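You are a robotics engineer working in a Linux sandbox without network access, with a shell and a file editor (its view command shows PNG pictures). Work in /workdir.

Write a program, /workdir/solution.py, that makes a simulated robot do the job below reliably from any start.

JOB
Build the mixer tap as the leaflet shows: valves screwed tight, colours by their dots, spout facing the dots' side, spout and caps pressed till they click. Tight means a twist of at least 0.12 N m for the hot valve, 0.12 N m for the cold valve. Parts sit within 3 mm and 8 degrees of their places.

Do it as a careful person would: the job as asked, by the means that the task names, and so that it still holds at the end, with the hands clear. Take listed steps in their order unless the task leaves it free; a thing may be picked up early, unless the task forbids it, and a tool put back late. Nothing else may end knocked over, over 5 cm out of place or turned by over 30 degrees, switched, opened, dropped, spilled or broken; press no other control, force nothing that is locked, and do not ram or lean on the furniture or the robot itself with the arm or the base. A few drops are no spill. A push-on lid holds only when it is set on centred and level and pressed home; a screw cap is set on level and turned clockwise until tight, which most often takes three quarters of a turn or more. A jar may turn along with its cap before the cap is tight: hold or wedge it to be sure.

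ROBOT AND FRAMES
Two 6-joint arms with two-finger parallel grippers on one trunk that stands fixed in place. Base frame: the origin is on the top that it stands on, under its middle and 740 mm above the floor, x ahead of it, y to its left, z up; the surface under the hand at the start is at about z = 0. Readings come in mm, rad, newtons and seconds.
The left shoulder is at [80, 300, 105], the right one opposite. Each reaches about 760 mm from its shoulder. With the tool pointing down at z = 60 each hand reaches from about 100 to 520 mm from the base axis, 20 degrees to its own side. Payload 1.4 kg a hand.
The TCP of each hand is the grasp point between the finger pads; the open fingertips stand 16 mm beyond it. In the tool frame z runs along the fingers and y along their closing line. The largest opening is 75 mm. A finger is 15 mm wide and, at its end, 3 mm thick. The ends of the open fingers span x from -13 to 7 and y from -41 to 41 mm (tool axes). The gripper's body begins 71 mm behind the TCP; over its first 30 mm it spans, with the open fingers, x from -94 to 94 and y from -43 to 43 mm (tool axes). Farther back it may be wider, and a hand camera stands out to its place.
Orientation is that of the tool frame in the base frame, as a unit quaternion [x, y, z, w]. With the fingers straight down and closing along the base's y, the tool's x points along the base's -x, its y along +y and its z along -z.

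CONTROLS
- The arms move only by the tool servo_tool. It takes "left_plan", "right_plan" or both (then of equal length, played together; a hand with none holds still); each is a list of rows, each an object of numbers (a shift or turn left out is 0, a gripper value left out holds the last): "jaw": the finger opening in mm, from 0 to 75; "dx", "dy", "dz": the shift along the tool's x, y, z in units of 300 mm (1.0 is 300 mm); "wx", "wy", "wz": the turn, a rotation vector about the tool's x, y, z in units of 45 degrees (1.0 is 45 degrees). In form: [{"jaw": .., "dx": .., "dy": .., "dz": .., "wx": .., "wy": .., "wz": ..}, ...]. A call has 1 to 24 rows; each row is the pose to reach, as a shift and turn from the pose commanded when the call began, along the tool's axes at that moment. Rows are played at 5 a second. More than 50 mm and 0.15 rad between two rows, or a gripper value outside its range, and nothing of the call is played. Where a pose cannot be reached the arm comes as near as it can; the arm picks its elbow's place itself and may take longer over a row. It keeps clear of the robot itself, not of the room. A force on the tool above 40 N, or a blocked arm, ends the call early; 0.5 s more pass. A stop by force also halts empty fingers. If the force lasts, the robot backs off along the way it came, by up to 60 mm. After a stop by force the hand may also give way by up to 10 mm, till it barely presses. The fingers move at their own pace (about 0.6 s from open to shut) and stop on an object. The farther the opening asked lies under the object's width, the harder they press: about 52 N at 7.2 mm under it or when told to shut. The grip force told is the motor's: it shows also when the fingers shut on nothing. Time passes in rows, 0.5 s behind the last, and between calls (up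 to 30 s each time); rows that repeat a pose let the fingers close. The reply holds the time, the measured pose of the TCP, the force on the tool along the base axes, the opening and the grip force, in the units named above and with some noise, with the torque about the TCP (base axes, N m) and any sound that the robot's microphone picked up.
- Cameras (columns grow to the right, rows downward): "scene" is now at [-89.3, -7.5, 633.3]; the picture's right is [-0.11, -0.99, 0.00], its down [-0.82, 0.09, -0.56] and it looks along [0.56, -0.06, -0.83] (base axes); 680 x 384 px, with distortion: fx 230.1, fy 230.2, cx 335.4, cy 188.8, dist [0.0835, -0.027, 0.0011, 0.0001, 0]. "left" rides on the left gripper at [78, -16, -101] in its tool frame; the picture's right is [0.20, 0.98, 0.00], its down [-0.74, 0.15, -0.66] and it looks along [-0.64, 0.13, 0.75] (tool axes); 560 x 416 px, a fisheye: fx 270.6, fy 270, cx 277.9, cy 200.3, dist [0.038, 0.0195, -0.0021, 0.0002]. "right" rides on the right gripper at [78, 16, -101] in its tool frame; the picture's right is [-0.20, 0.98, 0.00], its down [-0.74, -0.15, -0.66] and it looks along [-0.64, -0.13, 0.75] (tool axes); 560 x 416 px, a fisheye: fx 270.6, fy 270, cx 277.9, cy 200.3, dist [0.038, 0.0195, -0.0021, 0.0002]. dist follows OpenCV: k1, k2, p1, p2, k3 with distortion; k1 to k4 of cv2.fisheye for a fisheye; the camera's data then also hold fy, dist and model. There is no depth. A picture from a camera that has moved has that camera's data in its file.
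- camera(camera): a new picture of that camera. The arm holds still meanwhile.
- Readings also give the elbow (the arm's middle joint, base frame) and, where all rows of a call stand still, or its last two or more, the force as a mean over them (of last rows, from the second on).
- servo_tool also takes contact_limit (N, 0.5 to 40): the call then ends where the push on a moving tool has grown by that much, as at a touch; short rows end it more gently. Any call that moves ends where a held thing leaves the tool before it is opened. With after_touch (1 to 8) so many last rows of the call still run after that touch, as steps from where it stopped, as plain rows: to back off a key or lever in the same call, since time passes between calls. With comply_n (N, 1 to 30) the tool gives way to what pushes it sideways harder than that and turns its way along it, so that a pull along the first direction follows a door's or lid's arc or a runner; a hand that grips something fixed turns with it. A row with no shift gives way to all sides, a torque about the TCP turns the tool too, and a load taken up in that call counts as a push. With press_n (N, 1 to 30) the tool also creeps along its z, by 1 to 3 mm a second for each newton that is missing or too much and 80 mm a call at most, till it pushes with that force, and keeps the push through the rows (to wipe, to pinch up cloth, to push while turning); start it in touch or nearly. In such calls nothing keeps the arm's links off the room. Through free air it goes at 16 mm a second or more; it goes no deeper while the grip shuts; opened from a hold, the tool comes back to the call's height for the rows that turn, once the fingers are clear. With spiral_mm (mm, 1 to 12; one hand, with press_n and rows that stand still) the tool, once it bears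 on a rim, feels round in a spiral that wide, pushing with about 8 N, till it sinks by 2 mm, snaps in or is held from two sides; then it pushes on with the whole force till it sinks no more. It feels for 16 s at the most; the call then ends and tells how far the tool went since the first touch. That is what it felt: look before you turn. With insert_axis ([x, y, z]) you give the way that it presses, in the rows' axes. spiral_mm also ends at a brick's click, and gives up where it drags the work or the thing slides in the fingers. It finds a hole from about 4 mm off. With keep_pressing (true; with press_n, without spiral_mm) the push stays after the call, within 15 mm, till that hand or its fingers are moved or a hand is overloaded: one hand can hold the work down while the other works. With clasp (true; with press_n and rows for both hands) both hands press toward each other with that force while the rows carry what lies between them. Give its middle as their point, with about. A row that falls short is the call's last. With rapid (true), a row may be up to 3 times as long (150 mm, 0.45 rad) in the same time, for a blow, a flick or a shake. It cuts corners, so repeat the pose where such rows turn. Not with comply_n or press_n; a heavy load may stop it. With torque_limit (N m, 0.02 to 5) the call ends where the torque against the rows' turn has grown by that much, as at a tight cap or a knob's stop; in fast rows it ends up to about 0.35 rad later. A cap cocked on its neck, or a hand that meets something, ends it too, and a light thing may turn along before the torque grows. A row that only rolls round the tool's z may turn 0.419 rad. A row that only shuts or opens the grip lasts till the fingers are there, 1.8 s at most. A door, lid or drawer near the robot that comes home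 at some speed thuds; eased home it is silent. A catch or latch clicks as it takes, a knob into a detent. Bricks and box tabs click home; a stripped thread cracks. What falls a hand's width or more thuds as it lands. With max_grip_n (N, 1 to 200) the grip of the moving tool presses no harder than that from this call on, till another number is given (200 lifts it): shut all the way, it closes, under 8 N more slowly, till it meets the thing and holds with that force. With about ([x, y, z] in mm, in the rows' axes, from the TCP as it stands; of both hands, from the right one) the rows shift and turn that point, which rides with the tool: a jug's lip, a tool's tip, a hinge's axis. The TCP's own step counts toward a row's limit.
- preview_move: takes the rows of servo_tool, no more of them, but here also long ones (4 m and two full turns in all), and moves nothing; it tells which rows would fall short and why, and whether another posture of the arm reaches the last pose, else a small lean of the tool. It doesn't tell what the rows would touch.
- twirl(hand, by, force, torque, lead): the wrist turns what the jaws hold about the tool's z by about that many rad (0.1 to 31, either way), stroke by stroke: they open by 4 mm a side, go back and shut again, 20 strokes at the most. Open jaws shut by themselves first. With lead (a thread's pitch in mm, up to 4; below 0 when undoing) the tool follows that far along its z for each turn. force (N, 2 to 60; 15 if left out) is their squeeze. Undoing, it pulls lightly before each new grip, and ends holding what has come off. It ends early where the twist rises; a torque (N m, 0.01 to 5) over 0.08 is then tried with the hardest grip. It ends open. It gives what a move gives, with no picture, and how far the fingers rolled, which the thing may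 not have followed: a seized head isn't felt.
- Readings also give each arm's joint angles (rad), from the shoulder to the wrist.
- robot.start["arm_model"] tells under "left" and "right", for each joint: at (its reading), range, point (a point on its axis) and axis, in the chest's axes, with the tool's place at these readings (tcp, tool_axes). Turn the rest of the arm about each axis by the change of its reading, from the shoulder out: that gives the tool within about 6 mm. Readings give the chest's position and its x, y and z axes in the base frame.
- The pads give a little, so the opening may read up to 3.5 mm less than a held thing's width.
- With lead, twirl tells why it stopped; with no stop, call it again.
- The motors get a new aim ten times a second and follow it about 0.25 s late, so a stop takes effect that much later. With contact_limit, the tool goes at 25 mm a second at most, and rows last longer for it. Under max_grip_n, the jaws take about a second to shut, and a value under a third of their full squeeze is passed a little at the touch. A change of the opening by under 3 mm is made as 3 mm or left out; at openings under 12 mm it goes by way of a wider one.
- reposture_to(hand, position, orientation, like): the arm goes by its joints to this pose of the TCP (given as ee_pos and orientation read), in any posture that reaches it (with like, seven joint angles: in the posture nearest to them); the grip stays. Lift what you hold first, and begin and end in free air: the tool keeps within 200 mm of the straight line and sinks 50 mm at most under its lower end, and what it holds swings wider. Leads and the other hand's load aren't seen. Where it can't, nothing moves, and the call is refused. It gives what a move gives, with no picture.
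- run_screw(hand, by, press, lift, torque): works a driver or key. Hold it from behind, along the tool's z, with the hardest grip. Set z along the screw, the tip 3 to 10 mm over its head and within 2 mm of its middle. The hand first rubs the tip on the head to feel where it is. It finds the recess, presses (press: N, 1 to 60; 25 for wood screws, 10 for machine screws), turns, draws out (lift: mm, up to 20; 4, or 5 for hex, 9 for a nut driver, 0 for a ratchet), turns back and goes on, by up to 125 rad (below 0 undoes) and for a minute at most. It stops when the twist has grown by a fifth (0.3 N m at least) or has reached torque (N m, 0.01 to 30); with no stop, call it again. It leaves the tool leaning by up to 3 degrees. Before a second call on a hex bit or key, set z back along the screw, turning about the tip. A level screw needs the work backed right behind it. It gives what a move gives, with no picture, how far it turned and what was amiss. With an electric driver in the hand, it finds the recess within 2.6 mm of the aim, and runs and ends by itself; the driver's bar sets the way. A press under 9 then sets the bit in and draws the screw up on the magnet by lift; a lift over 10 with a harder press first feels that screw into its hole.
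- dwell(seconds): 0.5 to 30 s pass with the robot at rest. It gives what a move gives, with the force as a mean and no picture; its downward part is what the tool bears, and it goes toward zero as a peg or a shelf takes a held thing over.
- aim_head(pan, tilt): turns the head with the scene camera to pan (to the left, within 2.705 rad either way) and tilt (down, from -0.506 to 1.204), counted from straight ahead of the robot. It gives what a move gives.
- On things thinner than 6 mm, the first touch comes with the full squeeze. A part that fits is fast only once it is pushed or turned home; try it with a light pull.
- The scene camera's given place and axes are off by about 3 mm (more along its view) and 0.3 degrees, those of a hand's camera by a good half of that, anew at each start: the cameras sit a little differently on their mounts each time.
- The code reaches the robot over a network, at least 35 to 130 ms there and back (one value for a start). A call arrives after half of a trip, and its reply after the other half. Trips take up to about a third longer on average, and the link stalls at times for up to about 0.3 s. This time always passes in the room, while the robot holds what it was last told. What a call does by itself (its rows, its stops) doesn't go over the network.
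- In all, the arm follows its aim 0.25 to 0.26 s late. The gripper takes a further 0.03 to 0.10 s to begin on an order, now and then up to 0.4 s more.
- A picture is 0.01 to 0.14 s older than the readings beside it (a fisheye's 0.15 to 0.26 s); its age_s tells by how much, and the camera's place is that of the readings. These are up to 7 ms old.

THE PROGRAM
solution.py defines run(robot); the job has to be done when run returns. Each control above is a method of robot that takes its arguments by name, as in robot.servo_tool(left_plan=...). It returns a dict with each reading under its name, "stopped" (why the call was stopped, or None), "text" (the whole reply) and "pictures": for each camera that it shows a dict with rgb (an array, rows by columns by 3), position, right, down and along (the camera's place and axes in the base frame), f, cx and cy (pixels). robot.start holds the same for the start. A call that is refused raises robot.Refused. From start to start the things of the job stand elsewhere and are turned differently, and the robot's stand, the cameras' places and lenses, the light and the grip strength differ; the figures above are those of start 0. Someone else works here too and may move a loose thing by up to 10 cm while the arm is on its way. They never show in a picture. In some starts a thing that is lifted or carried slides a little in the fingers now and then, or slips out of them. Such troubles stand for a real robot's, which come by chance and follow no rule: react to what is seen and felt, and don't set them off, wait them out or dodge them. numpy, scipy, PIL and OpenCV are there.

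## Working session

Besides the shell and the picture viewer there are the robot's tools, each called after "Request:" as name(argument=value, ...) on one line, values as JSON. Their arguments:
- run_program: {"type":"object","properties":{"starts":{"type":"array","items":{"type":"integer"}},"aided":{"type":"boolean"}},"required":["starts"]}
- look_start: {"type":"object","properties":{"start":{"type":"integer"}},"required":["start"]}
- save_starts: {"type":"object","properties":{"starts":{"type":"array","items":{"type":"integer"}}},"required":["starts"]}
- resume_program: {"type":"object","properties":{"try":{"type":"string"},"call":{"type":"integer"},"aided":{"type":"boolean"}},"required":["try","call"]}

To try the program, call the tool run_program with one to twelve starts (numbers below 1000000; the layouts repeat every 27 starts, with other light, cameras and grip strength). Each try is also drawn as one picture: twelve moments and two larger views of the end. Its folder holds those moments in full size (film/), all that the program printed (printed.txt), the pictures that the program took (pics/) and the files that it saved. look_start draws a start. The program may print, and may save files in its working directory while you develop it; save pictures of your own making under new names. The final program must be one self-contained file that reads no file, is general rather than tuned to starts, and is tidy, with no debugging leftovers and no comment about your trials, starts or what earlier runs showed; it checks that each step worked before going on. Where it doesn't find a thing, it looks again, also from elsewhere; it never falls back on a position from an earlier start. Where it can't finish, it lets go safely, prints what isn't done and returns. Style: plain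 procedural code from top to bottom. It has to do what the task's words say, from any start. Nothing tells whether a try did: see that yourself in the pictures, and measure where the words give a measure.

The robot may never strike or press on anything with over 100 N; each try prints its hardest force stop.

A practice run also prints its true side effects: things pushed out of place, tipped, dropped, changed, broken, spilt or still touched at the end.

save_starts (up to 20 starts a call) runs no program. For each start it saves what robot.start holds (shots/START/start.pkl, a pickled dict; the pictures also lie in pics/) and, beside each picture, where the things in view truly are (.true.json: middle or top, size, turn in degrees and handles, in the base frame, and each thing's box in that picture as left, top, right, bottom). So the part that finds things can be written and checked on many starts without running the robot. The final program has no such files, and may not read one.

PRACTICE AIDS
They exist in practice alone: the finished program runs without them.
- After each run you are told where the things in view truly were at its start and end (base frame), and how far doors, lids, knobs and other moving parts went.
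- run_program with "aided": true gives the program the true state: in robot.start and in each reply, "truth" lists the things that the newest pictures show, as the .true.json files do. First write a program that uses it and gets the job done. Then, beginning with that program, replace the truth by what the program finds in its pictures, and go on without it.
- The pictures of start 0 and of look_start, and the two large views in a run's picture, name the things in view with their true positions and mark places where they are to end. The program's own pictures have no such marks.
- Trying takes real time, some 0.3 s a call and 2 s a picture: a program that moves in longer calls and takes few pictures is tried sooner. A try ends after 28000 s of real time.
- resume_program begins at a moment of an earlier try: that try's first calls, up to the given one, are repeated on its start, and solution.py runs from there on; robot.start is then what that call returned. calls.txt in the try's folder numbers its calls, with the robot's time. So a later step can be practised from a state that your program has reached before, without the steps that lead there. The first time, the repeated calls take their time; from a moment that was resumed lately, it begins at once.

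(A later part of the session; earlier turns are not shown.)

```bash
cd /workdir && wc -l src/*.py && cat src/l_mount.py
```

```text
   175 src/a_kin.py
   302 src/b_space.py
   319 src/c_plan.py
   151 src/d_move.py
   160 src/e_picture.py
   127 src/f_search.py
   209 src/g_outline.py
    54 src/h_survey.py
   110 src/i_calibrate.py
   275 src/j_find.py
   244 src/k_handle.py
   467 src/l_mount.py
    18 src/z_run.py
  2611 total
# ------------------------------------------------------------------ putting parts in their places

# Offsets for the trials at a seat, along and across the direction in which the held part's place is least sure.
TRIALS = [(0, 0), (0, 0), (0, 0), (-2, 0), (2, 0), (0, 2), (0, -2), (-4.5, 0), (4.5, 0)]
# The doubt in its place with which a part is tried.
SURE = {"valve": 0.9, "cover": 3.0, "handle": 1.2, "cap": 1.2, "spout": 0.7}
THREAD, PITCH = 5.0, 5.0 / 3
FLATS = np.pi / 3
TIGHT = 0.3
CLICKING = ("cap", "spout")
SQUARE = np.radians(4)


def board_in(picture):
    """The board as this picture shows it, and the doubt in that: near the hand it is truer than the calibration."""
    board, fit = WORLD["board"], measure_board(picture, False, 0.42, 15)
    return (fit["pose"], 2 * fit["cov"]) if fit else (board, doubt(board, picture["eye"], 2, 0.6))


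def push_down(hand, force, **options):
    down = (read_pose(hand)[1].T @ -UP).tolist()
    send(hand, [ARM[hand]["aim"] or read_pose(hand)] * 10, press_n=force, insert_axis=down, **options)


def bear(hand, push, axes):
    """A step toward pushing straight down with this force, while the soft joints try to turn the tool from these axes."""
    force, now = np.array(NOW[hand + "_ft_force"]), read_pose(hand)
    aim = ARM[hand]["aim"] or now
    shift = unit(force * FLAT) * np.clip(0.7 * (length(force * FLAT) - 2), 0, 8) + np.clip(0.9 * (force[2] - push), -8, 8) * UP
    return send(hand, [(aim[0] + shift, turn(0.6 * turn_vector(axes @ now[1].T)) @ aim[1])] * 2)


def ease_off(hand, axes):
    """Gives way till the tool hardly presses any more, but no higher than the arm can have been bent."""
    start, bent = read_pose(hand)[0], 0.5 * NOW[hand + "_ft_force"][2] + 1
    aside = 8 + 0.5 * length(NOW[hand + "_ft_force"])
    for step in range(12):
        force, (position, turned) = np.array(NOW[hand + "_ft_force"]), read_pose(hand)
        if force[2] < 5 and length(force * FLAT) < 9 or (position - start)[2] > bent or length((position - start) * FLAT) > aside:
            break
        bear(hand, 1.5, axes if step < 3 else turned)


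def least_sure(cov):
    """The largest level spread of a place, and its direction."""
    values, vectors = np.linalg.eigh(cov[..., :2, :2])
    return np.sqrt(values[..., 1]), vectors[..., 1]


def watch(hand, point, merit):
    """Brings the free hand to a view of a point on the held part. merit rates the camera's places; zero won't do."""
    other = OTHER[hand]
    views = [view_options(other, point, near, far, openness=10) for near, far in ((140, 300), (300, 600))]
    q, score = (np.concatenate(values) for values in zip(*views))
    if not (ARM[other]["calibrated"] and len(q)):
        return False
    lowered, worth = moved(arm_solids(hand, joints(hand)), (-30 * UP, np.eye(3))), merit(true_camera(other, q)[0])
    score = np.where((worth > 0) & (clearance(other, q, 75, lowered)[:, 1] > 14), score + 8 * worth, -99)
    return any(score[k] > -50 and travel(other, q[k], 75) for k in np.argsort(-score)[:2])


def observe(hand, camera, board, cov):
    """Measures the held part against the board in a new picture. Returns the doubt left; None if it doesn't show."""
    picture = photograph(camera)
    seen, blur = board_in(picture)
    return measure_held(hand, picture, cov, carried(blur, held_pose(hand)[0] - seen[0]), chain(seen, inverse(board)))


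def locate_held(hand, board, cov, views):
    """Measures the held part with both hands' cameras, and from up to so many new views while its place is in doubt."""
    def merit(eyes):
        way = held_pose(hand)[0] - eyes
        along = way[:, :, None] * way[:, None]
        error = (length(way)[:, None, None] ** 2 * np.eye(3) - along) / 500 ** 2 + along / 60 ** 2
        after = least_sure(np.linalg.inv(np.linalg.inv(cov[:3, :3]) + np.linalg.inv(error)))[0]
        return np.maximum(0.85 - after / least_sure(cov)[0], 0)

    def looked(camera):
        left = observe(hand, camera, board, cov)
        return cov if left is None else left

    cov = looked(hand)
    if not is_parked(OTHER[hand]):
        cov = looked(OTHER[hand])
    for _ in range(views):
        if least_sure(cov)[0] < SURE[ARM[hand]["held"]["kind"]] or not watch(hand, held_pose(hand)[0] + 6 * UP, merit):
            break
        cov = looked(OTHER[hand])
    return cov


def feed(hand, seat):
    """Feeds the held part past the mouth of its seat, which is given in the board's frame. True if it shows there."""
    part, board = ARM[hand]["held"], WORLD["board"]
    kind, entry = part["kind"], ENTRY_Z[part["kind"]]

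    def tool_at(z, aside=0):
        return shifted(chain(chain(board, (seat[0] * FLAT + z * UP, seat[1])), inverse(part["in_hand"])), aside)

    def stirred(cov, slide, pivot):
        return cov + grip_doubt(hand, slide, pivot) + doubt(seat, seat[0], slide / 2, 0.2)

    if not (reach(hand, tool_at(entry + HOVER + 3)) and holding(hand)):
        return False
    board, cov = board_in(photograph(hand))[0], np.zeros((6, 6))
    for trial in range(len(TRIALS)):
        along, across = TRIALS[WORLD["misses"] % len(TRIALS)]
        for views in (2, 1, 0):
            cov = locate_held(hand, board, stirred(cov, 2.5, 3) if views == 2 and trial % 3 == 0 else stirred(cov, 0.4, 0.2), views)
            way = np.r_[least_sure(cov)[1], 0]
            aside = along * way + across * np.cross(UP, way)
            goal, tool = tool_at(entry + HOVER, aside), tool_pose(hand)
            q, room = joints_for(hand, tool_at(seat[0][2]))
            if length(turn_vector(goal[1] @ tool[1].T)) > 0.17 or room < 0 or clearance(hand, q, opening(hand), table_solids()).min() < -3:
                return False
            settle(hand, goal, 0.7)
            if length((goal[0] - tool[0]) * FLAT) < 2.5:
                break
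        axes = read_pose(hand)[1]
        lower(hand, tool_at(entry - 1, aside), patience=4.5)
        sank = lower(hand, tool_at(seat[0][2] + (2 if kind == "spout" else -2)), 3, patience=6, guided=True)
        if not sank and kind == "valve" and WORLD["misses"] > 1:
            push_down(hand, 10, spiral_mm=4)
        if NOW["clicked"]:
            return True
        if not holding(hand):
            return False
        ease_off(hand, axes)
        cov = locate_held(hand, board, stirred(cov, 1.5, 2), 0)
        foot = chain(inverse(board), held_pose(hand))[0]
        if foot[2] < PAST[kind] and length((foot - seat[0]) * FLAT) < 6:
            return True
        WORLD["misses"] += 1
        if abs(foot[2] - entry) < 6:
            gain = cov[2] / (cov[2, 2] + 0.5)
            part["in_hand"] = chain(inverse(tool_pose(hand)), nudged(held_pose(hand), gain * (entry + 0.3 - foot[2])))
            cov = cov - np.outer(gain, cov[2])
        nudge(hand, (entry + HOVER - foot[2]) * UP)
        settle(hand, shifted(tool_pose(hand), (entry + HOVER + 2 - held_pose(hand)[0][2]) * UP), 2)
    return False


def face_front(hand, part):
    """Turns the spout, gripped loose in its socket, till its outlet is straight ahead. After the click it is locked."""
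    foot, axes = part["pose"]
    outlet, start = foot + axes @ SPOUT_LINE[-2], tool_pose(hand)
    for _ in range(4):
        if not watch(hand, outlet, lambda eyes: np.maximum(3 * length(np.cross(unit(outlet - eyes), axes[:, 0])) - 2.2, 0.01)):
            break
        seen = off_seat(photograph(OTHER[hand]), part, [0.4, 0.4, 2], 1.2, np.radians(np.arange(-15, 16, 3)))
        if seen and seen["blur"] < np.radians(1):
            if abs(seen["yaw"]) < np.radians(2):
                break
            settle(hand, swung(start, foot, yaw_of(tool_pose(hand)[1] @ start[1].T) - seen["yaw"]), 3)
    park(OTHER[hand])


def press_home(hand, part):
    """Pushes the held part down, harder step by step, till there is a click. Then takes the push off."""
    if part["kind"] == "spout" and not NOW["clicked"]:
        face_front(hand, part)
    (start, axes), push = read_pose(hand), 6.0
    for _ in range(45):
        if NOW["clicked"] or length((read_pose(hand)[0] - start) * [2, 2, 1]) > 32 or not bear(hand, push, axes):
            break
        push += 2 if length(NOW[hand + "_ft_force"] * FLAT) < 7 else 0.3
    ease_off(hand, axes)


def release(plan):
    set_jaw(plan["hand"], plan["jaw"])
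    slide(plan["hand"], backed(tool_pose(plan["hand"]), BACK_OFF), fresh=True)


def on_axis(in_hand):
    """Whether a grip lies on the part's own axis, so that a push goes straight down it."""
    return length(inverse(in_hand)[0] * FLAT) < 18


def share_of_turn(pick, foot, angle, solids):
    """How much of a turn about a part's foot the arm can make with this grasp, and still let go."""
    tools = swung(pick["tool"], foot, angle * np.arange(1, 13) / 12)
    ratings = [rate(pick["hand"], way, pick["jaw"], solids) for way in (tools, backed(tools, BACK_OFF))]
    return np.cumprod(np.min(ratings, 0) > -50).mean()


def take_again(part, pose, angle=0.0):
    """Grips a part that stands on the board at this pose, to turn it by an angle or else to press it. Returns the grasp, or None."""
    kind, plans = part["kind"], []
    for hand in working_hands():
        solids = obstacles(hand, part, other=PARK)
        plans += [dict(pick, share=share_of_turn(pick, pose[0], angle, solids) if angle else float(on_axis(pick["in_hand"])))
                  for pick in picks(hand, part, pose, solids)]
    plan = max((pick for pick in plans if pick["share"]), default=None,
               key=lambda pick: pick["score"] + 8 * pick["share"] - 8 * pick["tool"][1][2, 2] * (kind != "spout") + RANDOM.random() / 2)
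    hand = plan and plan["hand"]
    if not (plan and park(OTHER[hand]) and reach(hand, backed(plan["tool"], BACK_OFF), plan["jaw"])):
        return None
    tool = chain(board_in(photograph(hand))[0], chain(inverse(WORLD["board"]), plan["tool"]))
    if close_in(hand, tool) and abs(set_jaw(hand, 0, GRIP[kind]) - plan["width"]) < 5:
        return plan
    release(plan)
    return None


def turn_by(part, pose, angle):
    """Turns a part that stands on the board at this pose by as much of an angle as one stroke allows. Returns that much."""
    plan = take_again(part, pose, angle)
    if not plan:
        return 0.0
    hand, angle = plan["hand"], angle * plan["share"]
    tool = tool_pose(hand)
    tools = swung(tool, chain(tool, plan["in_hand"])[0], np.linspace(0, angle, int(abs(angle) / 0.1) + 2)[1:])
    if send(hand, [as_read(hand, step) for step in zip(*tools)], fresh=True):
        settle(hand, some(tools, -1), 1)
    gone = yaw_of(tool_pose(hand)[1] @ tool[1].T)
    release(plan)
    return gone


def off_front(pose):
    """The turn that would make the spout face the dots' side."""
    return yaw_of(WORLD["board"][1] @ pose[1].T)


def turn_to_front(part):
    """Turns the spout, while it is loose in its socket, stroke by stroke till it shows about facing the dots' side."""
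    for _ in range(8):
        foot = part["pose"][0]
        picture = not part["clicked"] and look_at(middle("spout", part["pose"]), 220, 320, part)
        seen = picture and off_seat(picture, part, [0.4, 0.4, 2], 1.5, np.radians(np.arange(-48, 49, 6)))
        if seen and seen["blur"] < np.radians(3):
            part["pose"] = swung(part["pose"], foot, seen["yaw"])
        angle = off_front(part["pose"])
        if abs(angle) < 0.1:
            part["pose"] = foot, WORLD["board"][1]
            return True
        if not part["clicked"]:
            part["pose"] = swung(part["pose"], foot, turn_by(part, shifted(part["pose"], 2 * UP), angle))
    return False


def press_again(part, high):
    """Presses a part home that stands this high over its seat."""
    plan = take_again(part, shifted(part["pose"], high * UP))
    if plan:
        if part["kind"] in CLICKING:
            press_home(plan["hand"], part)
        else:
            axes = read_pose(plan["hand"])[1]
            push_down(plan["hand"], 10, spiral_mm=3)
            ease_off(plan["hand"], axes)
        release(plan)


def nut_shows(picture, foot):
    """Whether the brass of a valve's nut shows where a cover with its foot here would hide it."""
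    facing = 12 * rot(2, np.radians([-45, -22, 0, 22, 45])) @ unit((picture["eye"] - foot) * FLAT)
    return evidence([picture], foot + np.vstack([facing + z * UP for z in (4, 8, 12)]), "brass").mean() > 0.1


def off_seat(picture, part, shifts=(0.4, 0.4, 5), tilt=0.5, turns=(0,)):
    """How far over its seat a picture shows a part, how far turned, and the doubt in that turn. None if it isn't there."""
    kind, board = part["kind"], board_in(picture)[0]
    seat = chain(board, chain(inverse(WORLD["board"]), part["pose"]))
    others = table_solids(part, WORLD["board"]) + moved(SOLIDS["board"], board)
    cov = doubt(seat, seat[0], shifts, [tilt, tilt, 5])
    fits = [seek_outline(picture, kind, part["side"], (seat[0], rot(2, angle) @ seat[1]), cov, others, 4 + 2 * shifts[2])
            for angle in turns]
    fit = max(fits, key=lambda fit: fit["merit"])
    if fit["share"] < LEAST_SHARE[kind] or kind == "cover" and fit["pose"][0][2] < seat[0][2] + 5 and nut_shows(picture, seat[0]):
        return None
    return dict(high=(fit["pose"][0] - seat[0])[2], yaw=yaw_of(fit["pose"][1] @ seat[1].T), blur=np.sqrt(fit["cov"][5, 5]))


def checked_height(part):
    """How far over its seat a part stands, as the nearer hand or else a view from elsewhere shows it; None if it isn't there."""
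    hand = min(working_hands(), key=lambda hand: length(tool_pose(hand)[0] - part["pose"][0]))
    seen = off_seat(photograph(hand), part) if length(tool_pose(hand)[0] - part["pose"][0]) < 200 else None
    for near, far in ((150, 220), (200, 280)):
        if seen is None or seen["high"] > 2.5:
            picture = look_at(middle(part["kind"], part["pose"]), near, far, part)
            seen = picture and off_seat(picture, part) or seen
    return seen and seen["high"]


def square_up(part):
    """Looks at a mounted handle, and turns it back if two views in a row show that it isn't square to the board.

    False if it was last seen well out of square."""
    foot, yaws, out = part["pose"][0], [], 0
    for _ in range(10):
        picture = look_at(foot + 33 * UP, 130, 210)
        seen = picture and off_seat(picture, part, [0.4, 0.4, 0.6], 0.5, np.radians(np.arange(-40, 41, 10)))
        yaws += [seen["yaw"]] if seen else []
        if seen and len(yaws) > 1 and abs(yaws[-1] - yaws[-2]) < 1.5 * SQUARE:
            out = np.mean(yaws[-2:])
            if abs(out) < SQUARE:
                break
            if turn_by(part, swung(part["pose"], foot, out), -out):
                yaws, out = [], 0
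    return abs(out) < 2 * SQUARE


def nut_grips(board, side, yaws, lean, high):
    """Tool poses that hold the nut of a valve standing this high over its seat."""
    foot = board[0] + board[1] @ [SOCKET_X[side], 0, SEAT_Z["valve"]] + np.reshape(high, (-1, 1)) * UP
    return around(foot + 27.5 * UP, tool_axes(yaws, lean), foot[:, 2] + 23.5)


def stroke_plan(side):
    """The hand, lean, first heading and sweep that turn a valve farthest at one go."""
    yaws, options = np.radians(np.arange(360, -360, -5.0)), []
    for hand in SIDE:
        solids = obstacles(hand, other=PARK)
        for lean in np.radians([0, 12, 24, 36, 48, -12]):
            low, high = (nut_grips(WORLD["board"], side, yaws, lean, z) for z in (1, THREAD))
            good = (rate(hand, low, 42, solids) > -2) & (rate(hand, backed(high, BACK_OFF), 42, solids) > -2.5)
            run = 0
            for yaw, usable_here in zip(yaws, good & ARM[hand]["calibrated"]):
                run = run + 1 if usable_here else 0
                sweep = np.radians(5 * (run - 1))
                options.append((min(sweep, 3.7) - 2.5 * abs(lean) + 0.1 * sweep, hand, lean, yaw + sweep, sweep))
    return max((option for option in options if option[4] > 0.65), default=[0])[1:]


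def screw_down(part):
    """Turns a valve clockwise, stroke by stroke, till it twice resists with a firm twist."""
    side, plan = part["side"], stroke_plan(part["side"])
    if not plan:
        return False
    hand, lean, first, sweep = plan
    board, turned = WORLD["board"], 0.0

    def grips(yaws, turns):
        return nut_grips(board, side, np.atleast_1d(yaws), lean, np.maximum(THREAD - PITCH * turns / (2 * np.pi) - 0.5, 0))

    def swing(start, end, turns, **options):
        yaws = np.linspace(start, end, int(abs(end - start) / 0.135) + 2)[1:]
        poses = zip(*grips(yaws, turns + max(start - end, 0) * np.linspace(0, 1, len(yaws))))
        return send(hand, [as_read(hand, pose) for pose in poses], **options)

    if not (park(OTHER[hand]) and reach(hand, backed(some(grips(first, 0), 0), BACK_OFF), 42)):
        return False
    board, yaw, stops = board_in(photograph(hand))[0], first, 0
    for _ in range(40):
        if turned > 5 * 2 * np.pi or not settle(hand, some(grips(yaw, turned), 0), 1) or not 19 < set_jaw(hand, 0, 30) < 27:
            break
        end = max(first - sweep, yaw - 3.45)
        while stops < 2 and yaw > end + 0.25:
            before = tool_pose(hand)[1]
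            free = swing(yaw, end, turned, torque_limit=TIGHT)
            gone = yaw - end if free else -turn_vector(tool_pose(hand)[1] @ before.T)[2]
            resisted = "torque" in (NOW["stopped"] or "")
            yaw, turned, stops = yaw - gone, turned + gone, 0 if not resisted else stops + 1 if gone < 0.35 else 1
            if not resisted:
                break
        if stops == 2:
            break
        set_jaw(hand, 42)
        back = min(yaw + FLATS * max(np.floor((first - yaw) / FLATS + 0.01), 1), first)
        swing(yaw, back, turned, fresh=True)
        yaw = back
    set_jaw(hand, 42)
    slide(hand, backed(tool_pose(hand), BACK_OFF), fresh=True)
    return stops == 2


def make_fast(part):
    """Screws or presses a part down on its seat till it shows there and is tight or has clicked. False if it won't."""
    NOW["clicked"] = part["clicked"]
    for _ in range(6):
        tight = part["kind"] != "valve" or screw_down(part)
        high = checked_height(part)
        if part["kind"] in CLICKING and NOW["clicked"]:
            return True
        if high is None:
            count_as_fallen(part, part["pose"][0])
            return False
        if part["kind"] not in CLICKING and tight and high < 2.5:
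            return True
        if part["kind"] != "valve":
            press_again(part, max(high, 1.5))
    return False


def put_in_place(hand, side, loosely):
    """Takes the held part to its seat and lets it go there. One that clicks is pressed first, unless it is to stay loose."""
    part, NOW["clicked"] = ARM[hand]["held"], False
    kind = part["kind"]
    for _ in range(3):
        score, seat = best_seat(hand, kind, side, part["in_hand"], part["width"], obstacles(hand))
        fed = score > -50 and feed(hand, chain(inverse(WORLD["board"]), seat))
        if fed or not holding(hand):
            break
    press = fed and not loosely and (kind == "cap" or kind == "spout" and on_axis(part["in_hand"]) and abs(off_front(seat)) < 0.1)
    if not (press and kind == "spout"):
        park(OTHER[hand])
    if fed:
        if press:
            press_home(hand, dict(part, pose=seat))
        part.update(seated=(kind, side), clicked=NOW["clicked"])
        let_go(hand, shifted(seat, -THREAD * UP * (kind == "valve")))


def plan_for(parts, side):
    """The part to take next and how: straight to its seat, by way of a better spot, or first dragged out of a tight place."""
    tight = []
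    for planner in (lambda part: onward_plan(part, part["pose"], side), lambda part: detour_plan(part, side), swing_plan, drag_plan):
        plans = [(part, plan) for part in parts for plan in [planner(part)] if plan]
        for part, plan in sorted(plans, key=lambda pair: -pair[1]["score"]):
            easy = plan["score"] > -3.3 or "spot" in plan and plan["ease"] > -2.6 or part["kind"] == "spout"
            if plan["gain"] > 0.3 if "gain" in plan else easy:
                return part, plan
            tight.append((part, plan))
    return tight[0] if tight else (None, None)


def mount(kind, side, loosely=False):
    """Finds a part of this kind and gets it to its seat, trying again after whatever goes amiss on the way.

    Where the spout on its stand bars the way to a part, it waits loosely in its socket till its turn comes."""
    searches, dead_ends, WORLD["misses"] = 0, 0, 0
    for _ in range(28):
        for hand in SIDE:
            set_aside(hand)
        for part in [part for part in WORLD["parts"] if part["seated"] == (kind, side)]:
            done = (kind != "spout" or turn_to_front(part)) and (loosely or make_fast(part))
            if done or is_known(part):
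                return done
        parts = find_parts(kind, side, 1)
        if not parts:
            searches += 1
            if searches > 2:
                return False
            WORLD["fallen"].add(kind)
            search_again(WORLD["search_centre"])
            continue
        unchecked = [part for part in parts if kind == "handle" and kind in WORLD["fallen"] and "upturned" not in part]
        if unchecked:
            unchecked[0]["upturned"] = is_upturned(unchecked[0])
            continue
        part, plan = plan_for(parts, side)
        if not plan or plan.get("gain", 9) < 0.6:
            gaps = [length(spout["pose"][0] - parts[0]["pose"][0]) for spout in loose_parts("spout") if spout is not parts[0]]
            if min(gaps, default=999) < 250 and mount("spout", None, True):
                continue
        if not plan:
            dead_ends += 1
            if dead_ends > 8:
                return False
            for part in parts:
                part["range"] = 0 if part.get("in_stand") else 999
            continue
        hand, part["lay"] = plan["hand"], part["pose"]
        if "way" in plan:
            drag(part, plan)
            continue
        if not pick_up(part, plan):
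            continue
        if "spot" in plan:
            put_down(hand, plan["spot"])
        else:
            put_in_place(hand, side, loosely)
    return False
```

```bash
cd /workdir && cat src/z_run.py && cat src/k_handle.py
```

```text
def run(robot):
    NOW.update(robot.start, robot=robot)
    note_mounts(robot.start)
    for hand in SIDE:
        raise_arm(hand)
    left_over, square = list(STEPS), {}
    if survey_station() and survey_parts():
        while left_over and mount(*left_over[0]):
            kind, side = left_over.pop(0)
            for part in WORLD["parts"] if kind in CLICKING else ():
                if part["seated"] and part["kind"] == "handle" and side in (None, part["seated"][1]):
                    square[part["seated"][1]] = square_up(part)
        for hand in SIDE:
            set_aside(hand)
            park(hand)
    faults = [f"the {side} {kind}" if side else f"the {kind}" for kind, side in left_over]
    faults += [f"squaring the {side} handle" for side in square if not square[side]]
    print("Not done: " + ", ".join(faults) if faults else "The tap is built.")
# ------------------------------------------------------------------ taking up and letting go

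GRIP = {"valve": 200, "cover": 30, "handle": 200, "cap": 200, "spout": 200}
PRESS = 4


def refit(picture, part):
    """Measures a loose part anew where it is expected. False if it doesn't show there.

    From straight above a cover looks much the same either way up, so after a fall both ways are tried."""
    kind, pose = part["kind"], part["pose"]
    either_way = kind == "cover" and kind in WORLD["fallen"] and abs(pose[1][2, 2]) > 0.7
    starts = [pose] + [with_middle(kind, middle(kind, pose), pose[1] @ rot(1, np.pi))] * int(either_way)
    searches = [(resting_doubt(kind, pose, 6 * wider, 2 * wider, 3 if kind == "valve" else 1), 20 * wider) for wider in (1, 2)]
    if part.get("in_stand"):
        searches = [(doubt(pose, pose[0], [2, 2, 1], [0.5, 0.5, 1]), 8)]
    elif kind == "spout":
        searches = [(doubt(pose, middle(kind, pose), 4, 2), 20)]
    for cov, reach in searches:
        fits = [seek_outline(picture, kind, part["side"], start, cov, table_solids(part), reach, 4) for start in starts]
        fit = max(fits, key=lambda fit: fit["merit"] + 5 * (fit is fits[0]))
        if fit["share"] > LEAST_SHARE[kind] and fit["support"] > max(15, 0.75 * reach) and (kind != "spout" or fit["strain"] < 12):
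            part["pose"] = fit["pose"]
            return True
    return False


def is_upturned(part):
    """Whether close views show a handle lying upside down: only on its underside is the hole chamfered."""
    contrasts, shifts = [], np.vstack([circle(r, 0, 8) for r in (0, 0.35, 0.7)])[:, None]
    for _ in range(5):
        picture = is_known(part) and len(contrasts) < 3 and look_at(part["pose"][0] + 17 * UP, 130, 200, part)
        if picture and refit(picture, part) and in_view(picture, part["pose"][0] + circle(12, 17, 8), 230).all():
            rings = [(part["pose"][0] + circle(r, 17, 24) + shifts).reshape(-1, 3) for r in (5.2, 7.6)]
            inner, outer = (sample(picture["image"], project(picture, P)).mean(1).reshape(len(shifts), -1) + 0.15 for P in rings)
            contrasts.append(np.abs(np.log(inner / outer)).mean(1).min())
    return sum(contrasts) > 0.115 * len(contrasts)


def grip_doubt(hand, slide, pivot):
    """Covariance of a held part that may have slid and pivoted between the pads by so much."""
    tool = tool_pose(hand)
    return doubt(held_pose(hand), tool[0] + tool[1] @ PAD, np.array([1, 0.25, 1]) * slide, np.array([0.4, 1, 0.4]) * pivot, tool[1])


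def measure_held(hand, picture, cov, blur=0, over=(np.zeros(3), np.eye(3))):
    """Corrects how the held part sits in the fingers, and returns the doubt left in that; None if it doesn't show.

    over: how the picture shows the surroundings shifted from where they are thought to be."""
    part, tool = ARM[hand]["held"], chain(over, tool_pose(hand))

    def attempt(pivot, slack, reach, sunk=0):
        spin = rot(1, np.radians(pivot))
        start = shifted(chain(chain(tool, (PAD - spin @ PAD, spin)), part["in_hand"]), -sunk * UP)
        return refine(picture, part["kind"], part["side"], start, cov + grip_doubt(hand, *slack), blur, table_solids(), reach)

    best = attempt(0, (0, 0), 10)
    fits = [best] + [attempt(pivot, (1.5, 4), 10) for pivot in (-18, -9, 9, 18) if part["kind"] == "valve"]
    slid = [attempt(0, (2, 3), 10, sunk) for sunk in (7, 14, 21) if part["kind"] in ("valve", "spout") and picture["camera"] == hand]
    fits += [dict(fit, merit=fit["merit"] - 18) for fit in slid if fit and fit["merit"] > 18]
    if not any(fits) and (picture["camera"] == hand or part["kind"] == "spout"):
        fits = [attempt(0, (6, 7), 26)] + [attempt(pivot, (3, 5), 14) for pivot in (-28, -14, 14, 28) if part["kind"] != "spout"]
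    best = max([fit for fit in fits if fit], key=lambda fit: fit["merit"] + 6 * (fit is best), default=None)
    if best:
        part["in_hand"] = chain(inverse(tool), best["pose"])
    return best and best["cov"]


def holding(hand):
    """Whether the part is still between the fingers. If it isn't, it will be searched for under the hand."""
    held = ARM[hand]["held"]
    if held and set_jaw(hand, 0, GRIP[held["kind"]]) < 3:
        ARM[hand]["held"] = None
        count_as_fallen(held, tool_pose(hand)[0])
    return ARM[hand]["held"] is not None


def still_there(part, hand):
    """Looks once more before a part is touched, and measures it anew if it shows well enough for that.

    One that was missed at this place before, and has since been seen not to have moved, isn't missed again."""
    picture, before = photograph(hand), part["pose"]
    note_fixtures(picture)
    shown = in_view(picture, load_balls(part["kind"], before)[:, :3], 400).mean() > 0.45
    trusted = part.get("in_stand") or not shown or length(before[0] - part.get("missed_at", np.inf)) < 8
    there = (part.get("in_stand") or shown) and refit(picture, part) or trusted
    found = part["pose"]
    note_parts(picture)
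    if there:
        part["pose"] = found
    else:
        part.update(range=999, missed_at=before[0])
        search_again(before[0])
    return there and is_known(part)


def close_in(hand, tool):
    """Brings the open fingers to a grasp along their own direction. False if something holds them off."""
    if not settle(hand, backed(tool, 22), 1):
        return False
    if lower(hand, tool, 6, -tool[1][:, 2], 8):
        return True
    ease_off(hand, read_pose(hand)[1])
    return length(tool_pose(hand)[0] - tool[0]) < 4.5


def lift(hand, tool):
    """Raises the gripped part with the tool going to this pose, and higher where it sags or slides. True if it is held."""
    high = middle(ARM[hand]["held"]["kind"], chain(tool, ARM[hand]["held"]["in_hand"]))[2]
    for _ in range(3):
        slide(hand, tool, step=6)
        if not holding(hand):
            return False
        measure_held(hand, photograph(hand), grip_doubt(hand, 2, 3))
        short = high - middle(ARM[hand]["held"]["kind"], held_pose(hand))[2]
        tool = shifted(tool, short * UP)
        if short < 10 or joints_for(hand, tool)[1] < 0:
            break
    return True


def pick_up(part, plan):
    """Goes near a part, looks again, and takes it if it is still there. True when it is in the hand."""
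    hand, kind, planned = plan["hand"], part["kind"], part["pose"]
    if not (park(OTHER[hand]) and reach(hand, backed(plan["tool"], plan["back"]), plan["jaw"]) and still_there(part, hand)):
        return False
    found = part["pose"]
    tool = chain(found, chain(inverse(planned), plan["tool"]))
    q, room = joints_for(hand, tool)
    if (length(tool[0] - plan["tool"][0]) > 14 or length(turn_vector(found[1] @ planned[1].T)) > 0.25 or room < 0
            or clearance(hand, q, plan["jaw"], obstacles(hand))[0, 1] < -1):
        return False
    if close_in(hand, tool):
        narrowest, widest = (4, 50) if "spot" in plan else (plan["width"] - 6, plan["width"] + 4)
        if kind == "spout":
            narrowest, widest = plan["width"] - 1.8, plan["width"] + 1.8
        if narrowest < set_jaw(hand, 0, GRIP[kind]) < widest or kind == "handle" and abs(opening(hand) - plan["width"]) < 4:
            part.update(pose=None, in_hand=plan["in_hand"], gripped=plan["in_hand"],
                        width=max(plan["width"], opening(hand)), in_stand=False)
            ARM[hand]["held"] = part
            return lift(hand, shifted(tool, plan["lift"] * UP))
    ARM[hand]["barred"].append(q)
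    set_jaw(hand, plan["jaw"])
    slide(hand, backed(tool, plan["back"]), fresh=True)
    part["range"] = 0 if part.get("in_stand") else 999
    return False


def drag(part, plan):
    """Goes near a part, looks again, sets the shut fingertips down lightly and draws them along the planned way."""
    hand, planned = plan["hand"], part["pose"]
    if not (park(OTHER[hand]) and reach(hand, shifted(plan["tool"], 26 * UP), 0) and still_there(part, hand)):
        return
    shift = chain(part["pose"], chain(inverse(planned), plan["tool"]))[0] - plan["tool"][0]
    tool = shifted(plan["tool"], shift)
    if length(shift) > 12:
        return
    if settle(hand, shifted(tool, 8 * UP), 1):
        lower(hand, tool, patience=9)
        going = bear_down(hand, PRESS, np.zeros(3))
        for step in np.diff(plan["way"], axis=0):
            going = going and tool_pose(hand)[0][2] > tool[0][2] - 9 and bear_down(hand, PRESS, step)
        part["pose"] = plan["end"] if going else part["pose"]
    nudge(hand, 15 * UP, 8)
    slide(hand, shifted(tool_pose(hand), 15 * UP), fresh=True)
    part["range"] = 999


def let_go(hand, pose):
    """Opens the fingers and draws them back from the part, which now lies at this pose."""
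    part, tool = ARM[hand]["held"], tool_pose(hand)
    set_jaw(hand, min(opening(hand) + 14, part["width"] + 12))
    ARM[hand]["held"] = None
    part["pose"] = pose
    slide(hand, backed(tool, 25), step=8, fresh=True)


def lower(hand, pose, step=3.0, up=UP, patience=3.5, guided=False):
    """Lowers the tool to a pose in short steps; False if it is held up. Unless guided, it is steered at each step."""
    lag = 0
    while lag < patience:
        above = (tool_pose(hand)[0] - pose[0]) @ up
        if above < 0.6:
            return True
        down = min(above, step)
        if not (nudge(hand, -down * up) if guided else slide(hand, shifted(pose, (above - down) * up), fresh=True)):
            return False
        lag = max(0, lag + max(down, 1.5) - above + (tool_pose(hand)[0] - pose[0]) @ up)
    return False


def tip_over(hand, axis):
    """Vaults a handle, which stands on one spoke with its axis this way, on over it, while it pivots in a light grip."""
    set_jaw(hand, 0, 8)
    for step in (0, 9.5, 9.5):
        bear_down(hand, PRESS, step * unit(axis * FLAT))


def put_down(hand, spot):
    """Lays the held part on a spot of the table."""
    part = ARM[hand]["held"]
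    tool = chain(spot, inverse(part["gripped"]))
    if not (reach(hand, shifted(tool, 30 * UP)) and holding(hand)):
        return False
    picture = photograph(hand)
    measure_held(hand, picture, grip_doubt(hand, 2, 3))
    note_parts(picture)
    balls = load_balls(part["kind"], chain(tool, part["in_hand"]))
    if min((solid_distance(shape, balls[:, :3]) - balls[:, 3]).min() for shape in table_solids()) < 8:
        return False
    tool = shifted(tool, (0.5 - (balls[:, 2] - balls[:, 3]).min()) * UP)
    settle(hand, shifted(tool, 8 * UP), 2)
    lower(hand, tool)
    on_edge = part["kind"] == "handle" and not is_upright(spot)
    if on_edge:
        tip_over(hand, spot[1][:, 2])
    let_go(hand, spot)
    if on_edge:
        count_as_fallen(part, spot[0] + 45 * spot[1][:, 2])
    elif not is_upright(spot):
        WORLD["fallen"].add(part["kind"])
    part["range"] = 999
    return True


def set_aside(hand):
    """Lays the held part on a bare spot nearby as it lay when it was taken, or failing that right under the hand."""
    for spare in (1, 2, 3, 5, 8, 12):
        if not holding(hand):
            return
        part = ARM[hand]["held"]
        poses = spot_poses(part["kind"], part["lay"])
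        score = rate_places(hand, part["kind"], part["gripped"], part["width"], shifted(poses, spare * UP), 30, obstacles(hand), True)
        score -= length(poses[0] - tool_pose(hand)[0]) / 300 + RANDOM.random(len(score)) / 3
        if len(score) and score.max() > -50 and put_down(hand, some(poses, score.argmax())):
            return
    if holding(hand):
        part, axes = ARM[hand]["held"], read_pose(hand)[1]
        lower(hand, shifted(tool_pose(hand), -lowest_point(part["kind"], held_pose(hand))[2] * UP))
        ease_off(hand, axes)
        let_go(hand, held_pose(hand))
        count_as_fallen(part, part["pose"][0])
```

```bash
cd /workdir && cat src/j_find.py
```

```text
# ------------------------------------------------------------------ finding the loose parts

CLOSE = 310.0
VALVE_SECTION = np.array([(1, 8.75), (10, 8.75), (20, 12.5), (34, 10.7), (46, 6.5), (52, 3), (58, 3), (64, 3), (69, 3)])


def loose_parts(kind=None, side=None):
    return [part for part in WORLD["parts"] if part["pose"] and not part["seated"]
            and kind in (None, part["kind"]) and (side is None or part["side"] in (None, side))]


def low_parts():
    return [part for part in loose_parts() if not part.get("in_stand")]


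def is_known(part):
    return any(part is other for other in WORLD["parts"])


def forget(part):
    WORLD["parts"] = [other for other in WORLD["parts"] if other is not part]


def lying_valve(place):
    """A valve at rest with its middle over a place: on the table, or leaning on a fixture under one end."""
    along, radius = VALVE_SECTION.T
    P = place[0] + (along - 35)[:, None] * place[1][:, 0] + 3 * UP
    low = [shape for shape in table_solids(*WORLD["parts"]) if shape[0][2] < 14]
    z = radius + np.max([(solid_distance(shape, P) < 0) * 2 * shape[0][2] for shape in low], 0)
    lines = [np.polyfit(along[[i, j]], z[[i, j]], 1) for i in range(3) for j in range(3, len(z))]
    line = max(lines, key=lambda line: np.polyval(line, 26))
    axes = place[1] @ rot(1, np.arccos(np.clip(line[0], -0.7, 0.7)))
    return place[0] + np.polyval(line, 35) * UP - 35 * axes[:, 2], axes


def valve_side(picture, pose):
    """Hot or cold by the colour of a valve's collar; None if neither shows."""
    P = pose[0] + np.vstack([circle(4.8, z, 8) for z in (38, 42, 46)]) @ pose[1].T
    red, blue = (evidence([picture], P, colour).mean() for colour in ("red", "blue"))
    return None if max(red, blue) < -0.55 else "hot" if red > blue else "cold"


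def in_view(picture, P, far):
    """Which points the picture shows from no farther than this and not at a flat angle."""
    way = picture["eye"] - P
    seen = usable(picture, project(picture, P)) & (length(way) < far) & (unit(way)[:, 2] > 0.25)
    seen[seen] = ~hidden(picture["eye"], P[seen], table_solids(*low_parts()) + POST + arm_mount(picture["camera"])[:1] + picture["solids"])
    return seen


def well_shown(picture, kind, pose, far):
    P = load_balls(kind, pose)[:, :3]
    return usable(picture, project(picture, P)).mean() > 0.7 and in_view(picture, P, far).mean() > 0.4


def lowest_point(kind, pose):
    balls = load_balls(kind, pose)
    return min(balls[:, :3] - balls[:, 3:] * UP, key=lambda point: point[2])


def leaning_spouts(eye, flat):
    """Poses of a spout, nearer, farther or propped up, that look from the eye much like this flat one."""
    riser = flat[0] + 50 * flat[1][:, 2]
    poses = [shifted(flat, share * (riser - eye)) for share in (-0.02, 0.025, 0.05)]
    for roll in np.radians([-45, -22, 0, 22, 45]):
        for pitch in np.radians([-20, 0, 20]):
            axes = flat[1] @ rot(1, pitch) @ rot(2, roll)
            pose = riser - 50 * axes[:, 2], axes
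            poses.append(shifted(pose, -(eye - riser) / (eye - riser)[2] * lowest_point("spout", pose)[2]))
    return poses


def fallen_guesses(bare, centre, kind):
    """The ways in which a cover, a cap or the spout may have come to rest after a fall."""
    found = []
    if kind == "spout":
        foot, axes = shifted(WORLD["fixtures"]["stand"], HOLE_FLOOR * UP)
        found += [(kind, None, (foot, rot(2, angle) @ axes)) for angle in np.radians(np.arange(-40, 41, 10))]
        for name, way in (("left spout", -1), ("right spout", 1)):
            score, place = locate([bare], name, centre, 300, 3)[0]
            if score > 0.1:
                found += [(kind, None, pose) for pose in leaning_spouts(bare["eye"], on_side(kind, place[0], yaw_of(place[1]), way))]
    for name in {"cover": ["lying cover", "open cover"], "cap": ["hot cap", "cold cap"]}.get(kind, []):
        side = name.split()[0] if kind == "cap" else None
        for score, (spot, _) in locate([bare], name, centre, 330, 2, count=4):
            poses = [with_middle(kind, spot + MIDDLES[kind], rot(1, np.pi))]
            poses += [on_side(kind, spot, yaw, 1) for yaw in YAWS[::2]] * (name != "open cover")
            found += [(kind, side, pose) for pose in poses] * (score > 0.05)
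    return found


def resting_doubt(kind, pose, across, high, tilt):
    """Covariance of the pose of a part at rest. A fallen one may be turned or propped up more than was guessed."""
    if kind == "spout" and not is_upright(pose):
        tilt = 10 if middle(kind, pose)[2] > 16 else tilt
        return doubt(pose, middle(kind, pose), [across + 3, across + 3, high + 3], [tilt, tilt, 5])
    return doubt(pose, middle(kind, pose), [across, across, high], [tilt, tilt, 5 if kind == "valve" or is_upright(pose) else 12])


def guesses(picture):
    """Kinds, sides and poses of what may be parts in a picture."""
    solids = table_solids(*low_parts(), *(WORLD["fixtures"][name] for name in WORLD["fixtures"] if "wall" in name))
    bare = cover_solids(picture, solids + held_solids() + PLATES + POST[:2], 1.0)
    centre = (picture["eye"] + 130 * picture["axes"][:, 2]) * FLAT
    found = []
    if "block" in WORLD["fixtures"]:
        found += [("valve", None, chain(WORLD["fixtures"]["block"], (np.array([x, 0, HOLE_FLOOR]), np.eye(3)))) for x in BLOCK_HOLES]
    for name in ("hot valve", "cold valve", "handle", "cover", "hot cap", "cold cap"):
        side, kind = name.split() if " " in name else (None, name)
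        for score, place in locate([bare], name, centre, 330, 2.5, count=3 if side else 5):
            if score > 0.25 and kind == "valve":
                place = locate([bare], name, place[0], 6, 1, yaw_of(place[1]) + np.radians(np.arange(-12, 13, 2)))[0][1]
                found += [(kind, side, lying_valve((place[0], rot(2, aside) @ place[1]))) for aside in (-0.1, 0, 0.1)]
            elif score > 0.25:
                found.append((kind, side, place))
    spout_taken = any(part["kind"] == "spout" and (part["seated"] or not part["pose"]) for part in WORLD["parts"])
    for kind in WORLD["fallen"] - ({"spout"} if spout_taken else set()):
        found += fallen_guesses(bare, centre, kind)
    return [guess for guess in found if well_shown(picture, guess[0], guess[2], 450)]


def looks_like_cover(picture, pose):
    """Whether an upright cover's top shows as a dark hole in a lighter rim, or a fallen one shows whole and gleaming."""
    if not is_upright(pose):
        centre = middle("cover", pose)
        face = sample(picture["image"], project(picture, centre + np.vstack([circle(r, 0, 12) for r in (3, 6, 9, 12)]))).mean(1)
        dull, bright = np.percentile(face, [15, 85])
        whole = usable(picture, project(picture, centre + circle(19, 0, 12))).all()
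        return whole and (pose[1][2, 2] < -0.7 or bright > max(1.3 * dull, 0.7))
    rings = [pose[0] + circle(r, z, 12) @ pose[1].T for r, z in ((3.5, 26), (9.5, 25))]
    hole, rim = (sample(picture["image"], project(picture, P)).mean(1) for P in rings)
    return np.percentile(rim, 10) > 0.25 + 1.5 * np.percentile(hole, 70)


def recognise(picture):
    """The loose parts whose outlines a picture from a hand shows."""
    others, fits, found = table_solids(*low_parts()) + held_solids(), [], []
    for kind, side, pose in guesses(picture):
        fallen = kind == "spout" or kind != "valve" and not is_upright(pose)
        fit = seek_outline(picture, kind, side, pose, resting_doubt(kind, pose, 4, 1, 1), others, 12 if fallen else 6, 2)
        if kind == "valve":
            side = valve_side(picture, fit["pose"])
        if (fit["share"] > max(LEAST_SHARE[kind], 0.45 * fallen) and fit["support"] > (70 if kind == "spout" else 22)
                and (kind != "valve" or side) and (kind != "cover" or looks_like_cover(picture, fit["pose"]))):
            rank = fit["merit"] + {"spout": 200 - 0.5 * min(middle(kind, pose)[2], 30), "valve": 30, "cover": 20}.get(kind, 0)
            fits.append((rank - 5 * fallen, kind, side, fit["pose"]))
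    for _, kind, side, pose in sorted(fits, key=lambda row: -row[0]):
        centre = middle(kind, pose)
        if all(solid_distance(shape, centre) > 6 and not kind == part["kind"] == "spout"
               for part in found for shape in moved(SOLIDS[part["kind"]], part["pose"])):
            found.append(dict(kind=kind, side=side, pose=pose, seated=False, range=length(centre - picture["eye"])))
    return found


def nearest_turn(kind, pose, like):
    """Of the poses in which a part looks the same, the one turned most like another."""
    axes = pose[1] @ rot(2, SYMMETRY[kind])
    return pose[0], axes[np.argmax((axes * like[1]).sum((1, 2)))]


def note_parts(picture):
    """Brings what is known of the loose parts up to date."""
    shown = []
    for new in recognise(picture):
        centre = middle(new["kind"], new["pose"])
        same = [part for part in loose_parts(new["kind"], new["side"])
                if part["kind"] == "spout" or length(middle(part["kind"], part["pose"]) - centre) < 25]
        if not same:
            WORLD["parts"].append(new)
        elif new["range"] < max(same[0]["range"], 230):
            same[0].update(new, pose=nearest_turn(new["kind"], new["pose"], same[0]["pose"]))
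        shown.append(same[0] if same else new)
    for part in low_parts():
        P = part["pose"][0] + MIDDLES[part["kind"]][2] * part["pose"][1][:, 2] + circle(5, 0, 6)
        if not any(part is other for other in shown) and in_view(picture, P, 400).all() and evidence([picture], P, "table").mean() > 0.6:
            forget(part)
    corners = (WORLD["unseen"][:, None] + circle(30, 8, 4)).reshape(-1, 3)
    WORLD["unseen"] = WORLD["unseen"][~in_view(picture, corners, 360).reshape(-1, 4).all(1)]


def note_fixtures(picture):
    """Looks for the valve block till it has been measured once, and measures it and the spout's stand better."""
    fixtures, doubts = WORLD["fixtures"], WORLD["doubts"]
    if "block" not in doubts:
        find_fixture(without([picture], "board", "stand", "leaflet"), "block", YAWS[:7:6], 0.6)
    for name, pose in [(name, fixtures[name]) for name in ("block", "stand") if name in fixtures]:
        cov = doubts.get(name, doubt(pose, pose[0], [7, 7, 0.01], [0.01, 0.01, 1.5]))
        if length(pose[0] - picture["eye"]) < 520 and in_view(picture, pose[0] + circle(26, 30, 8), 520).mean() > 0.5:
            blur = doubt(pose, picture["eye"], 1.5, 0.4)
            better = refine(picture, name, None, pose, cov, blur, table_solids(pose) + held_solids(), 16)
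            if better:
                fixtures[name], doubts[name] = better["pose"], better["cov"]
    for part in loose_parts("spout"):
        if part.get("in_stand"):
            part["pose"] = shifted(fixtures["stand"], HOLE_FLOOR * UP)


def take_note(picture):
    note_fixtures(picture)
    note_parts(picture)
    return picture


def look_at(target, near, far, *without):
    """A picture of a point from whichever free hand gets a view of it, or None."""
    for hand in sorted(SIDE, key=lambda hand: length(target - arm_foot(hand))):
        if ARM[hand]["calibrated"] and not ARM[hand]["held"] and park(OTHER[hand]):
            q, score = view_options(hand, target, near, far, *without)
            if any(travel(hand, q[k], 75) for k in np.argsort(-score)[:2]):
                return take_note(photograph(hand))
    return None


def inspect(part):
    """Looks at a part from close by, and forgets it if it isn't there."""
    target = middle(part["kind"], part["pose"])
    for near, far in ((150, 240), (200, CLOSE - 10)):
        part["range"] = 999
        look_at(target, near, far, part)
        if part["range"] < CLOSE or not is_known(part):
            return
    forget(part)


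def search_again(centre):
    """Counts the whole table as unseen, to be searched outward from a point."""
    cells = WORLD["cells"]
    free = np.min([solid_distance(shape, cells + 10 * UP) for shape in table_solids(*WORLD["parts"]) + POST], 0) > 0
    near = np.min([length(cells - arm_foot(hand)) for hand in SIDE], 0) < 800
    WORLD["unseen"] = cells[free & near][np.argsort(length(cells[free & near] - centre))]
    WORLD["search_centre"] = centre


def count_as_fallen(part, point):
    """Has a part searched for outward from a point, and from now on in all the ways in which it may lie."""
    forget(part)
    WORLD["fallen"].add(part["kind"])
    search_again(point * FLAT)


def find_parts(kind, side, count):
    """Loose parts of a kind, each seen from close by. Searches the table till there are that many."""
    while True:
        sure = [part for part in loose_parts(kind, side) if part["range"] < CLOSE]
        unsure = [part for part in loose_parts(kind, side) if part["range"] >= CLOSE]
        if len(sure) >= count or not (unsure or len(WORLD["unseen"])):
            return sure
        if unsure:
            inspect(min(unsure, key=lambda part: part["range"]))
        else:
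            cell, WORLD["unseen"] = WORLD["unseen"][0], WORLD["unseen"][1:]
            if not look_at(cell, 240, 330):
                WORLD["unseen"] = WORLD["unseen"][length(WORLD["unseen"] - cell) > 75]


def survey_parts():
    """Calibrates both arms on the board, then finds every part. False if neither arm could be calibrated."""
    WORLD["parts"].append(dict(kind="spout", side=None, pose=shifted(WORLD["fixtures"]["stand"], HOLE_FLOOR * UP),
                               seated=False, in_stand=True, range=0))
    pictures = []
    for hand in SIDE:
        park(OTHER[hand])
        pictures += calibrate(hand)
    pictures = [picture for picture in pictures if ARM[picture["camera"]]["calibrated"]]
    search_again(WORLD["board"][0])
    for note in (place_camera, note_fixtures, note_parts):
        for picture in pictures:
            note(picture)
    if pictures:
        for kind, side in dict.fromkeys((kind, side if kind in ("valve", "cap") else None) for kind, side in STEPS):
            find_parts(kind, side, 2 if kind in ("cover", "handle") else 1)
    WORLD["clutter"] = 26.0
    return bool(pictures)
```

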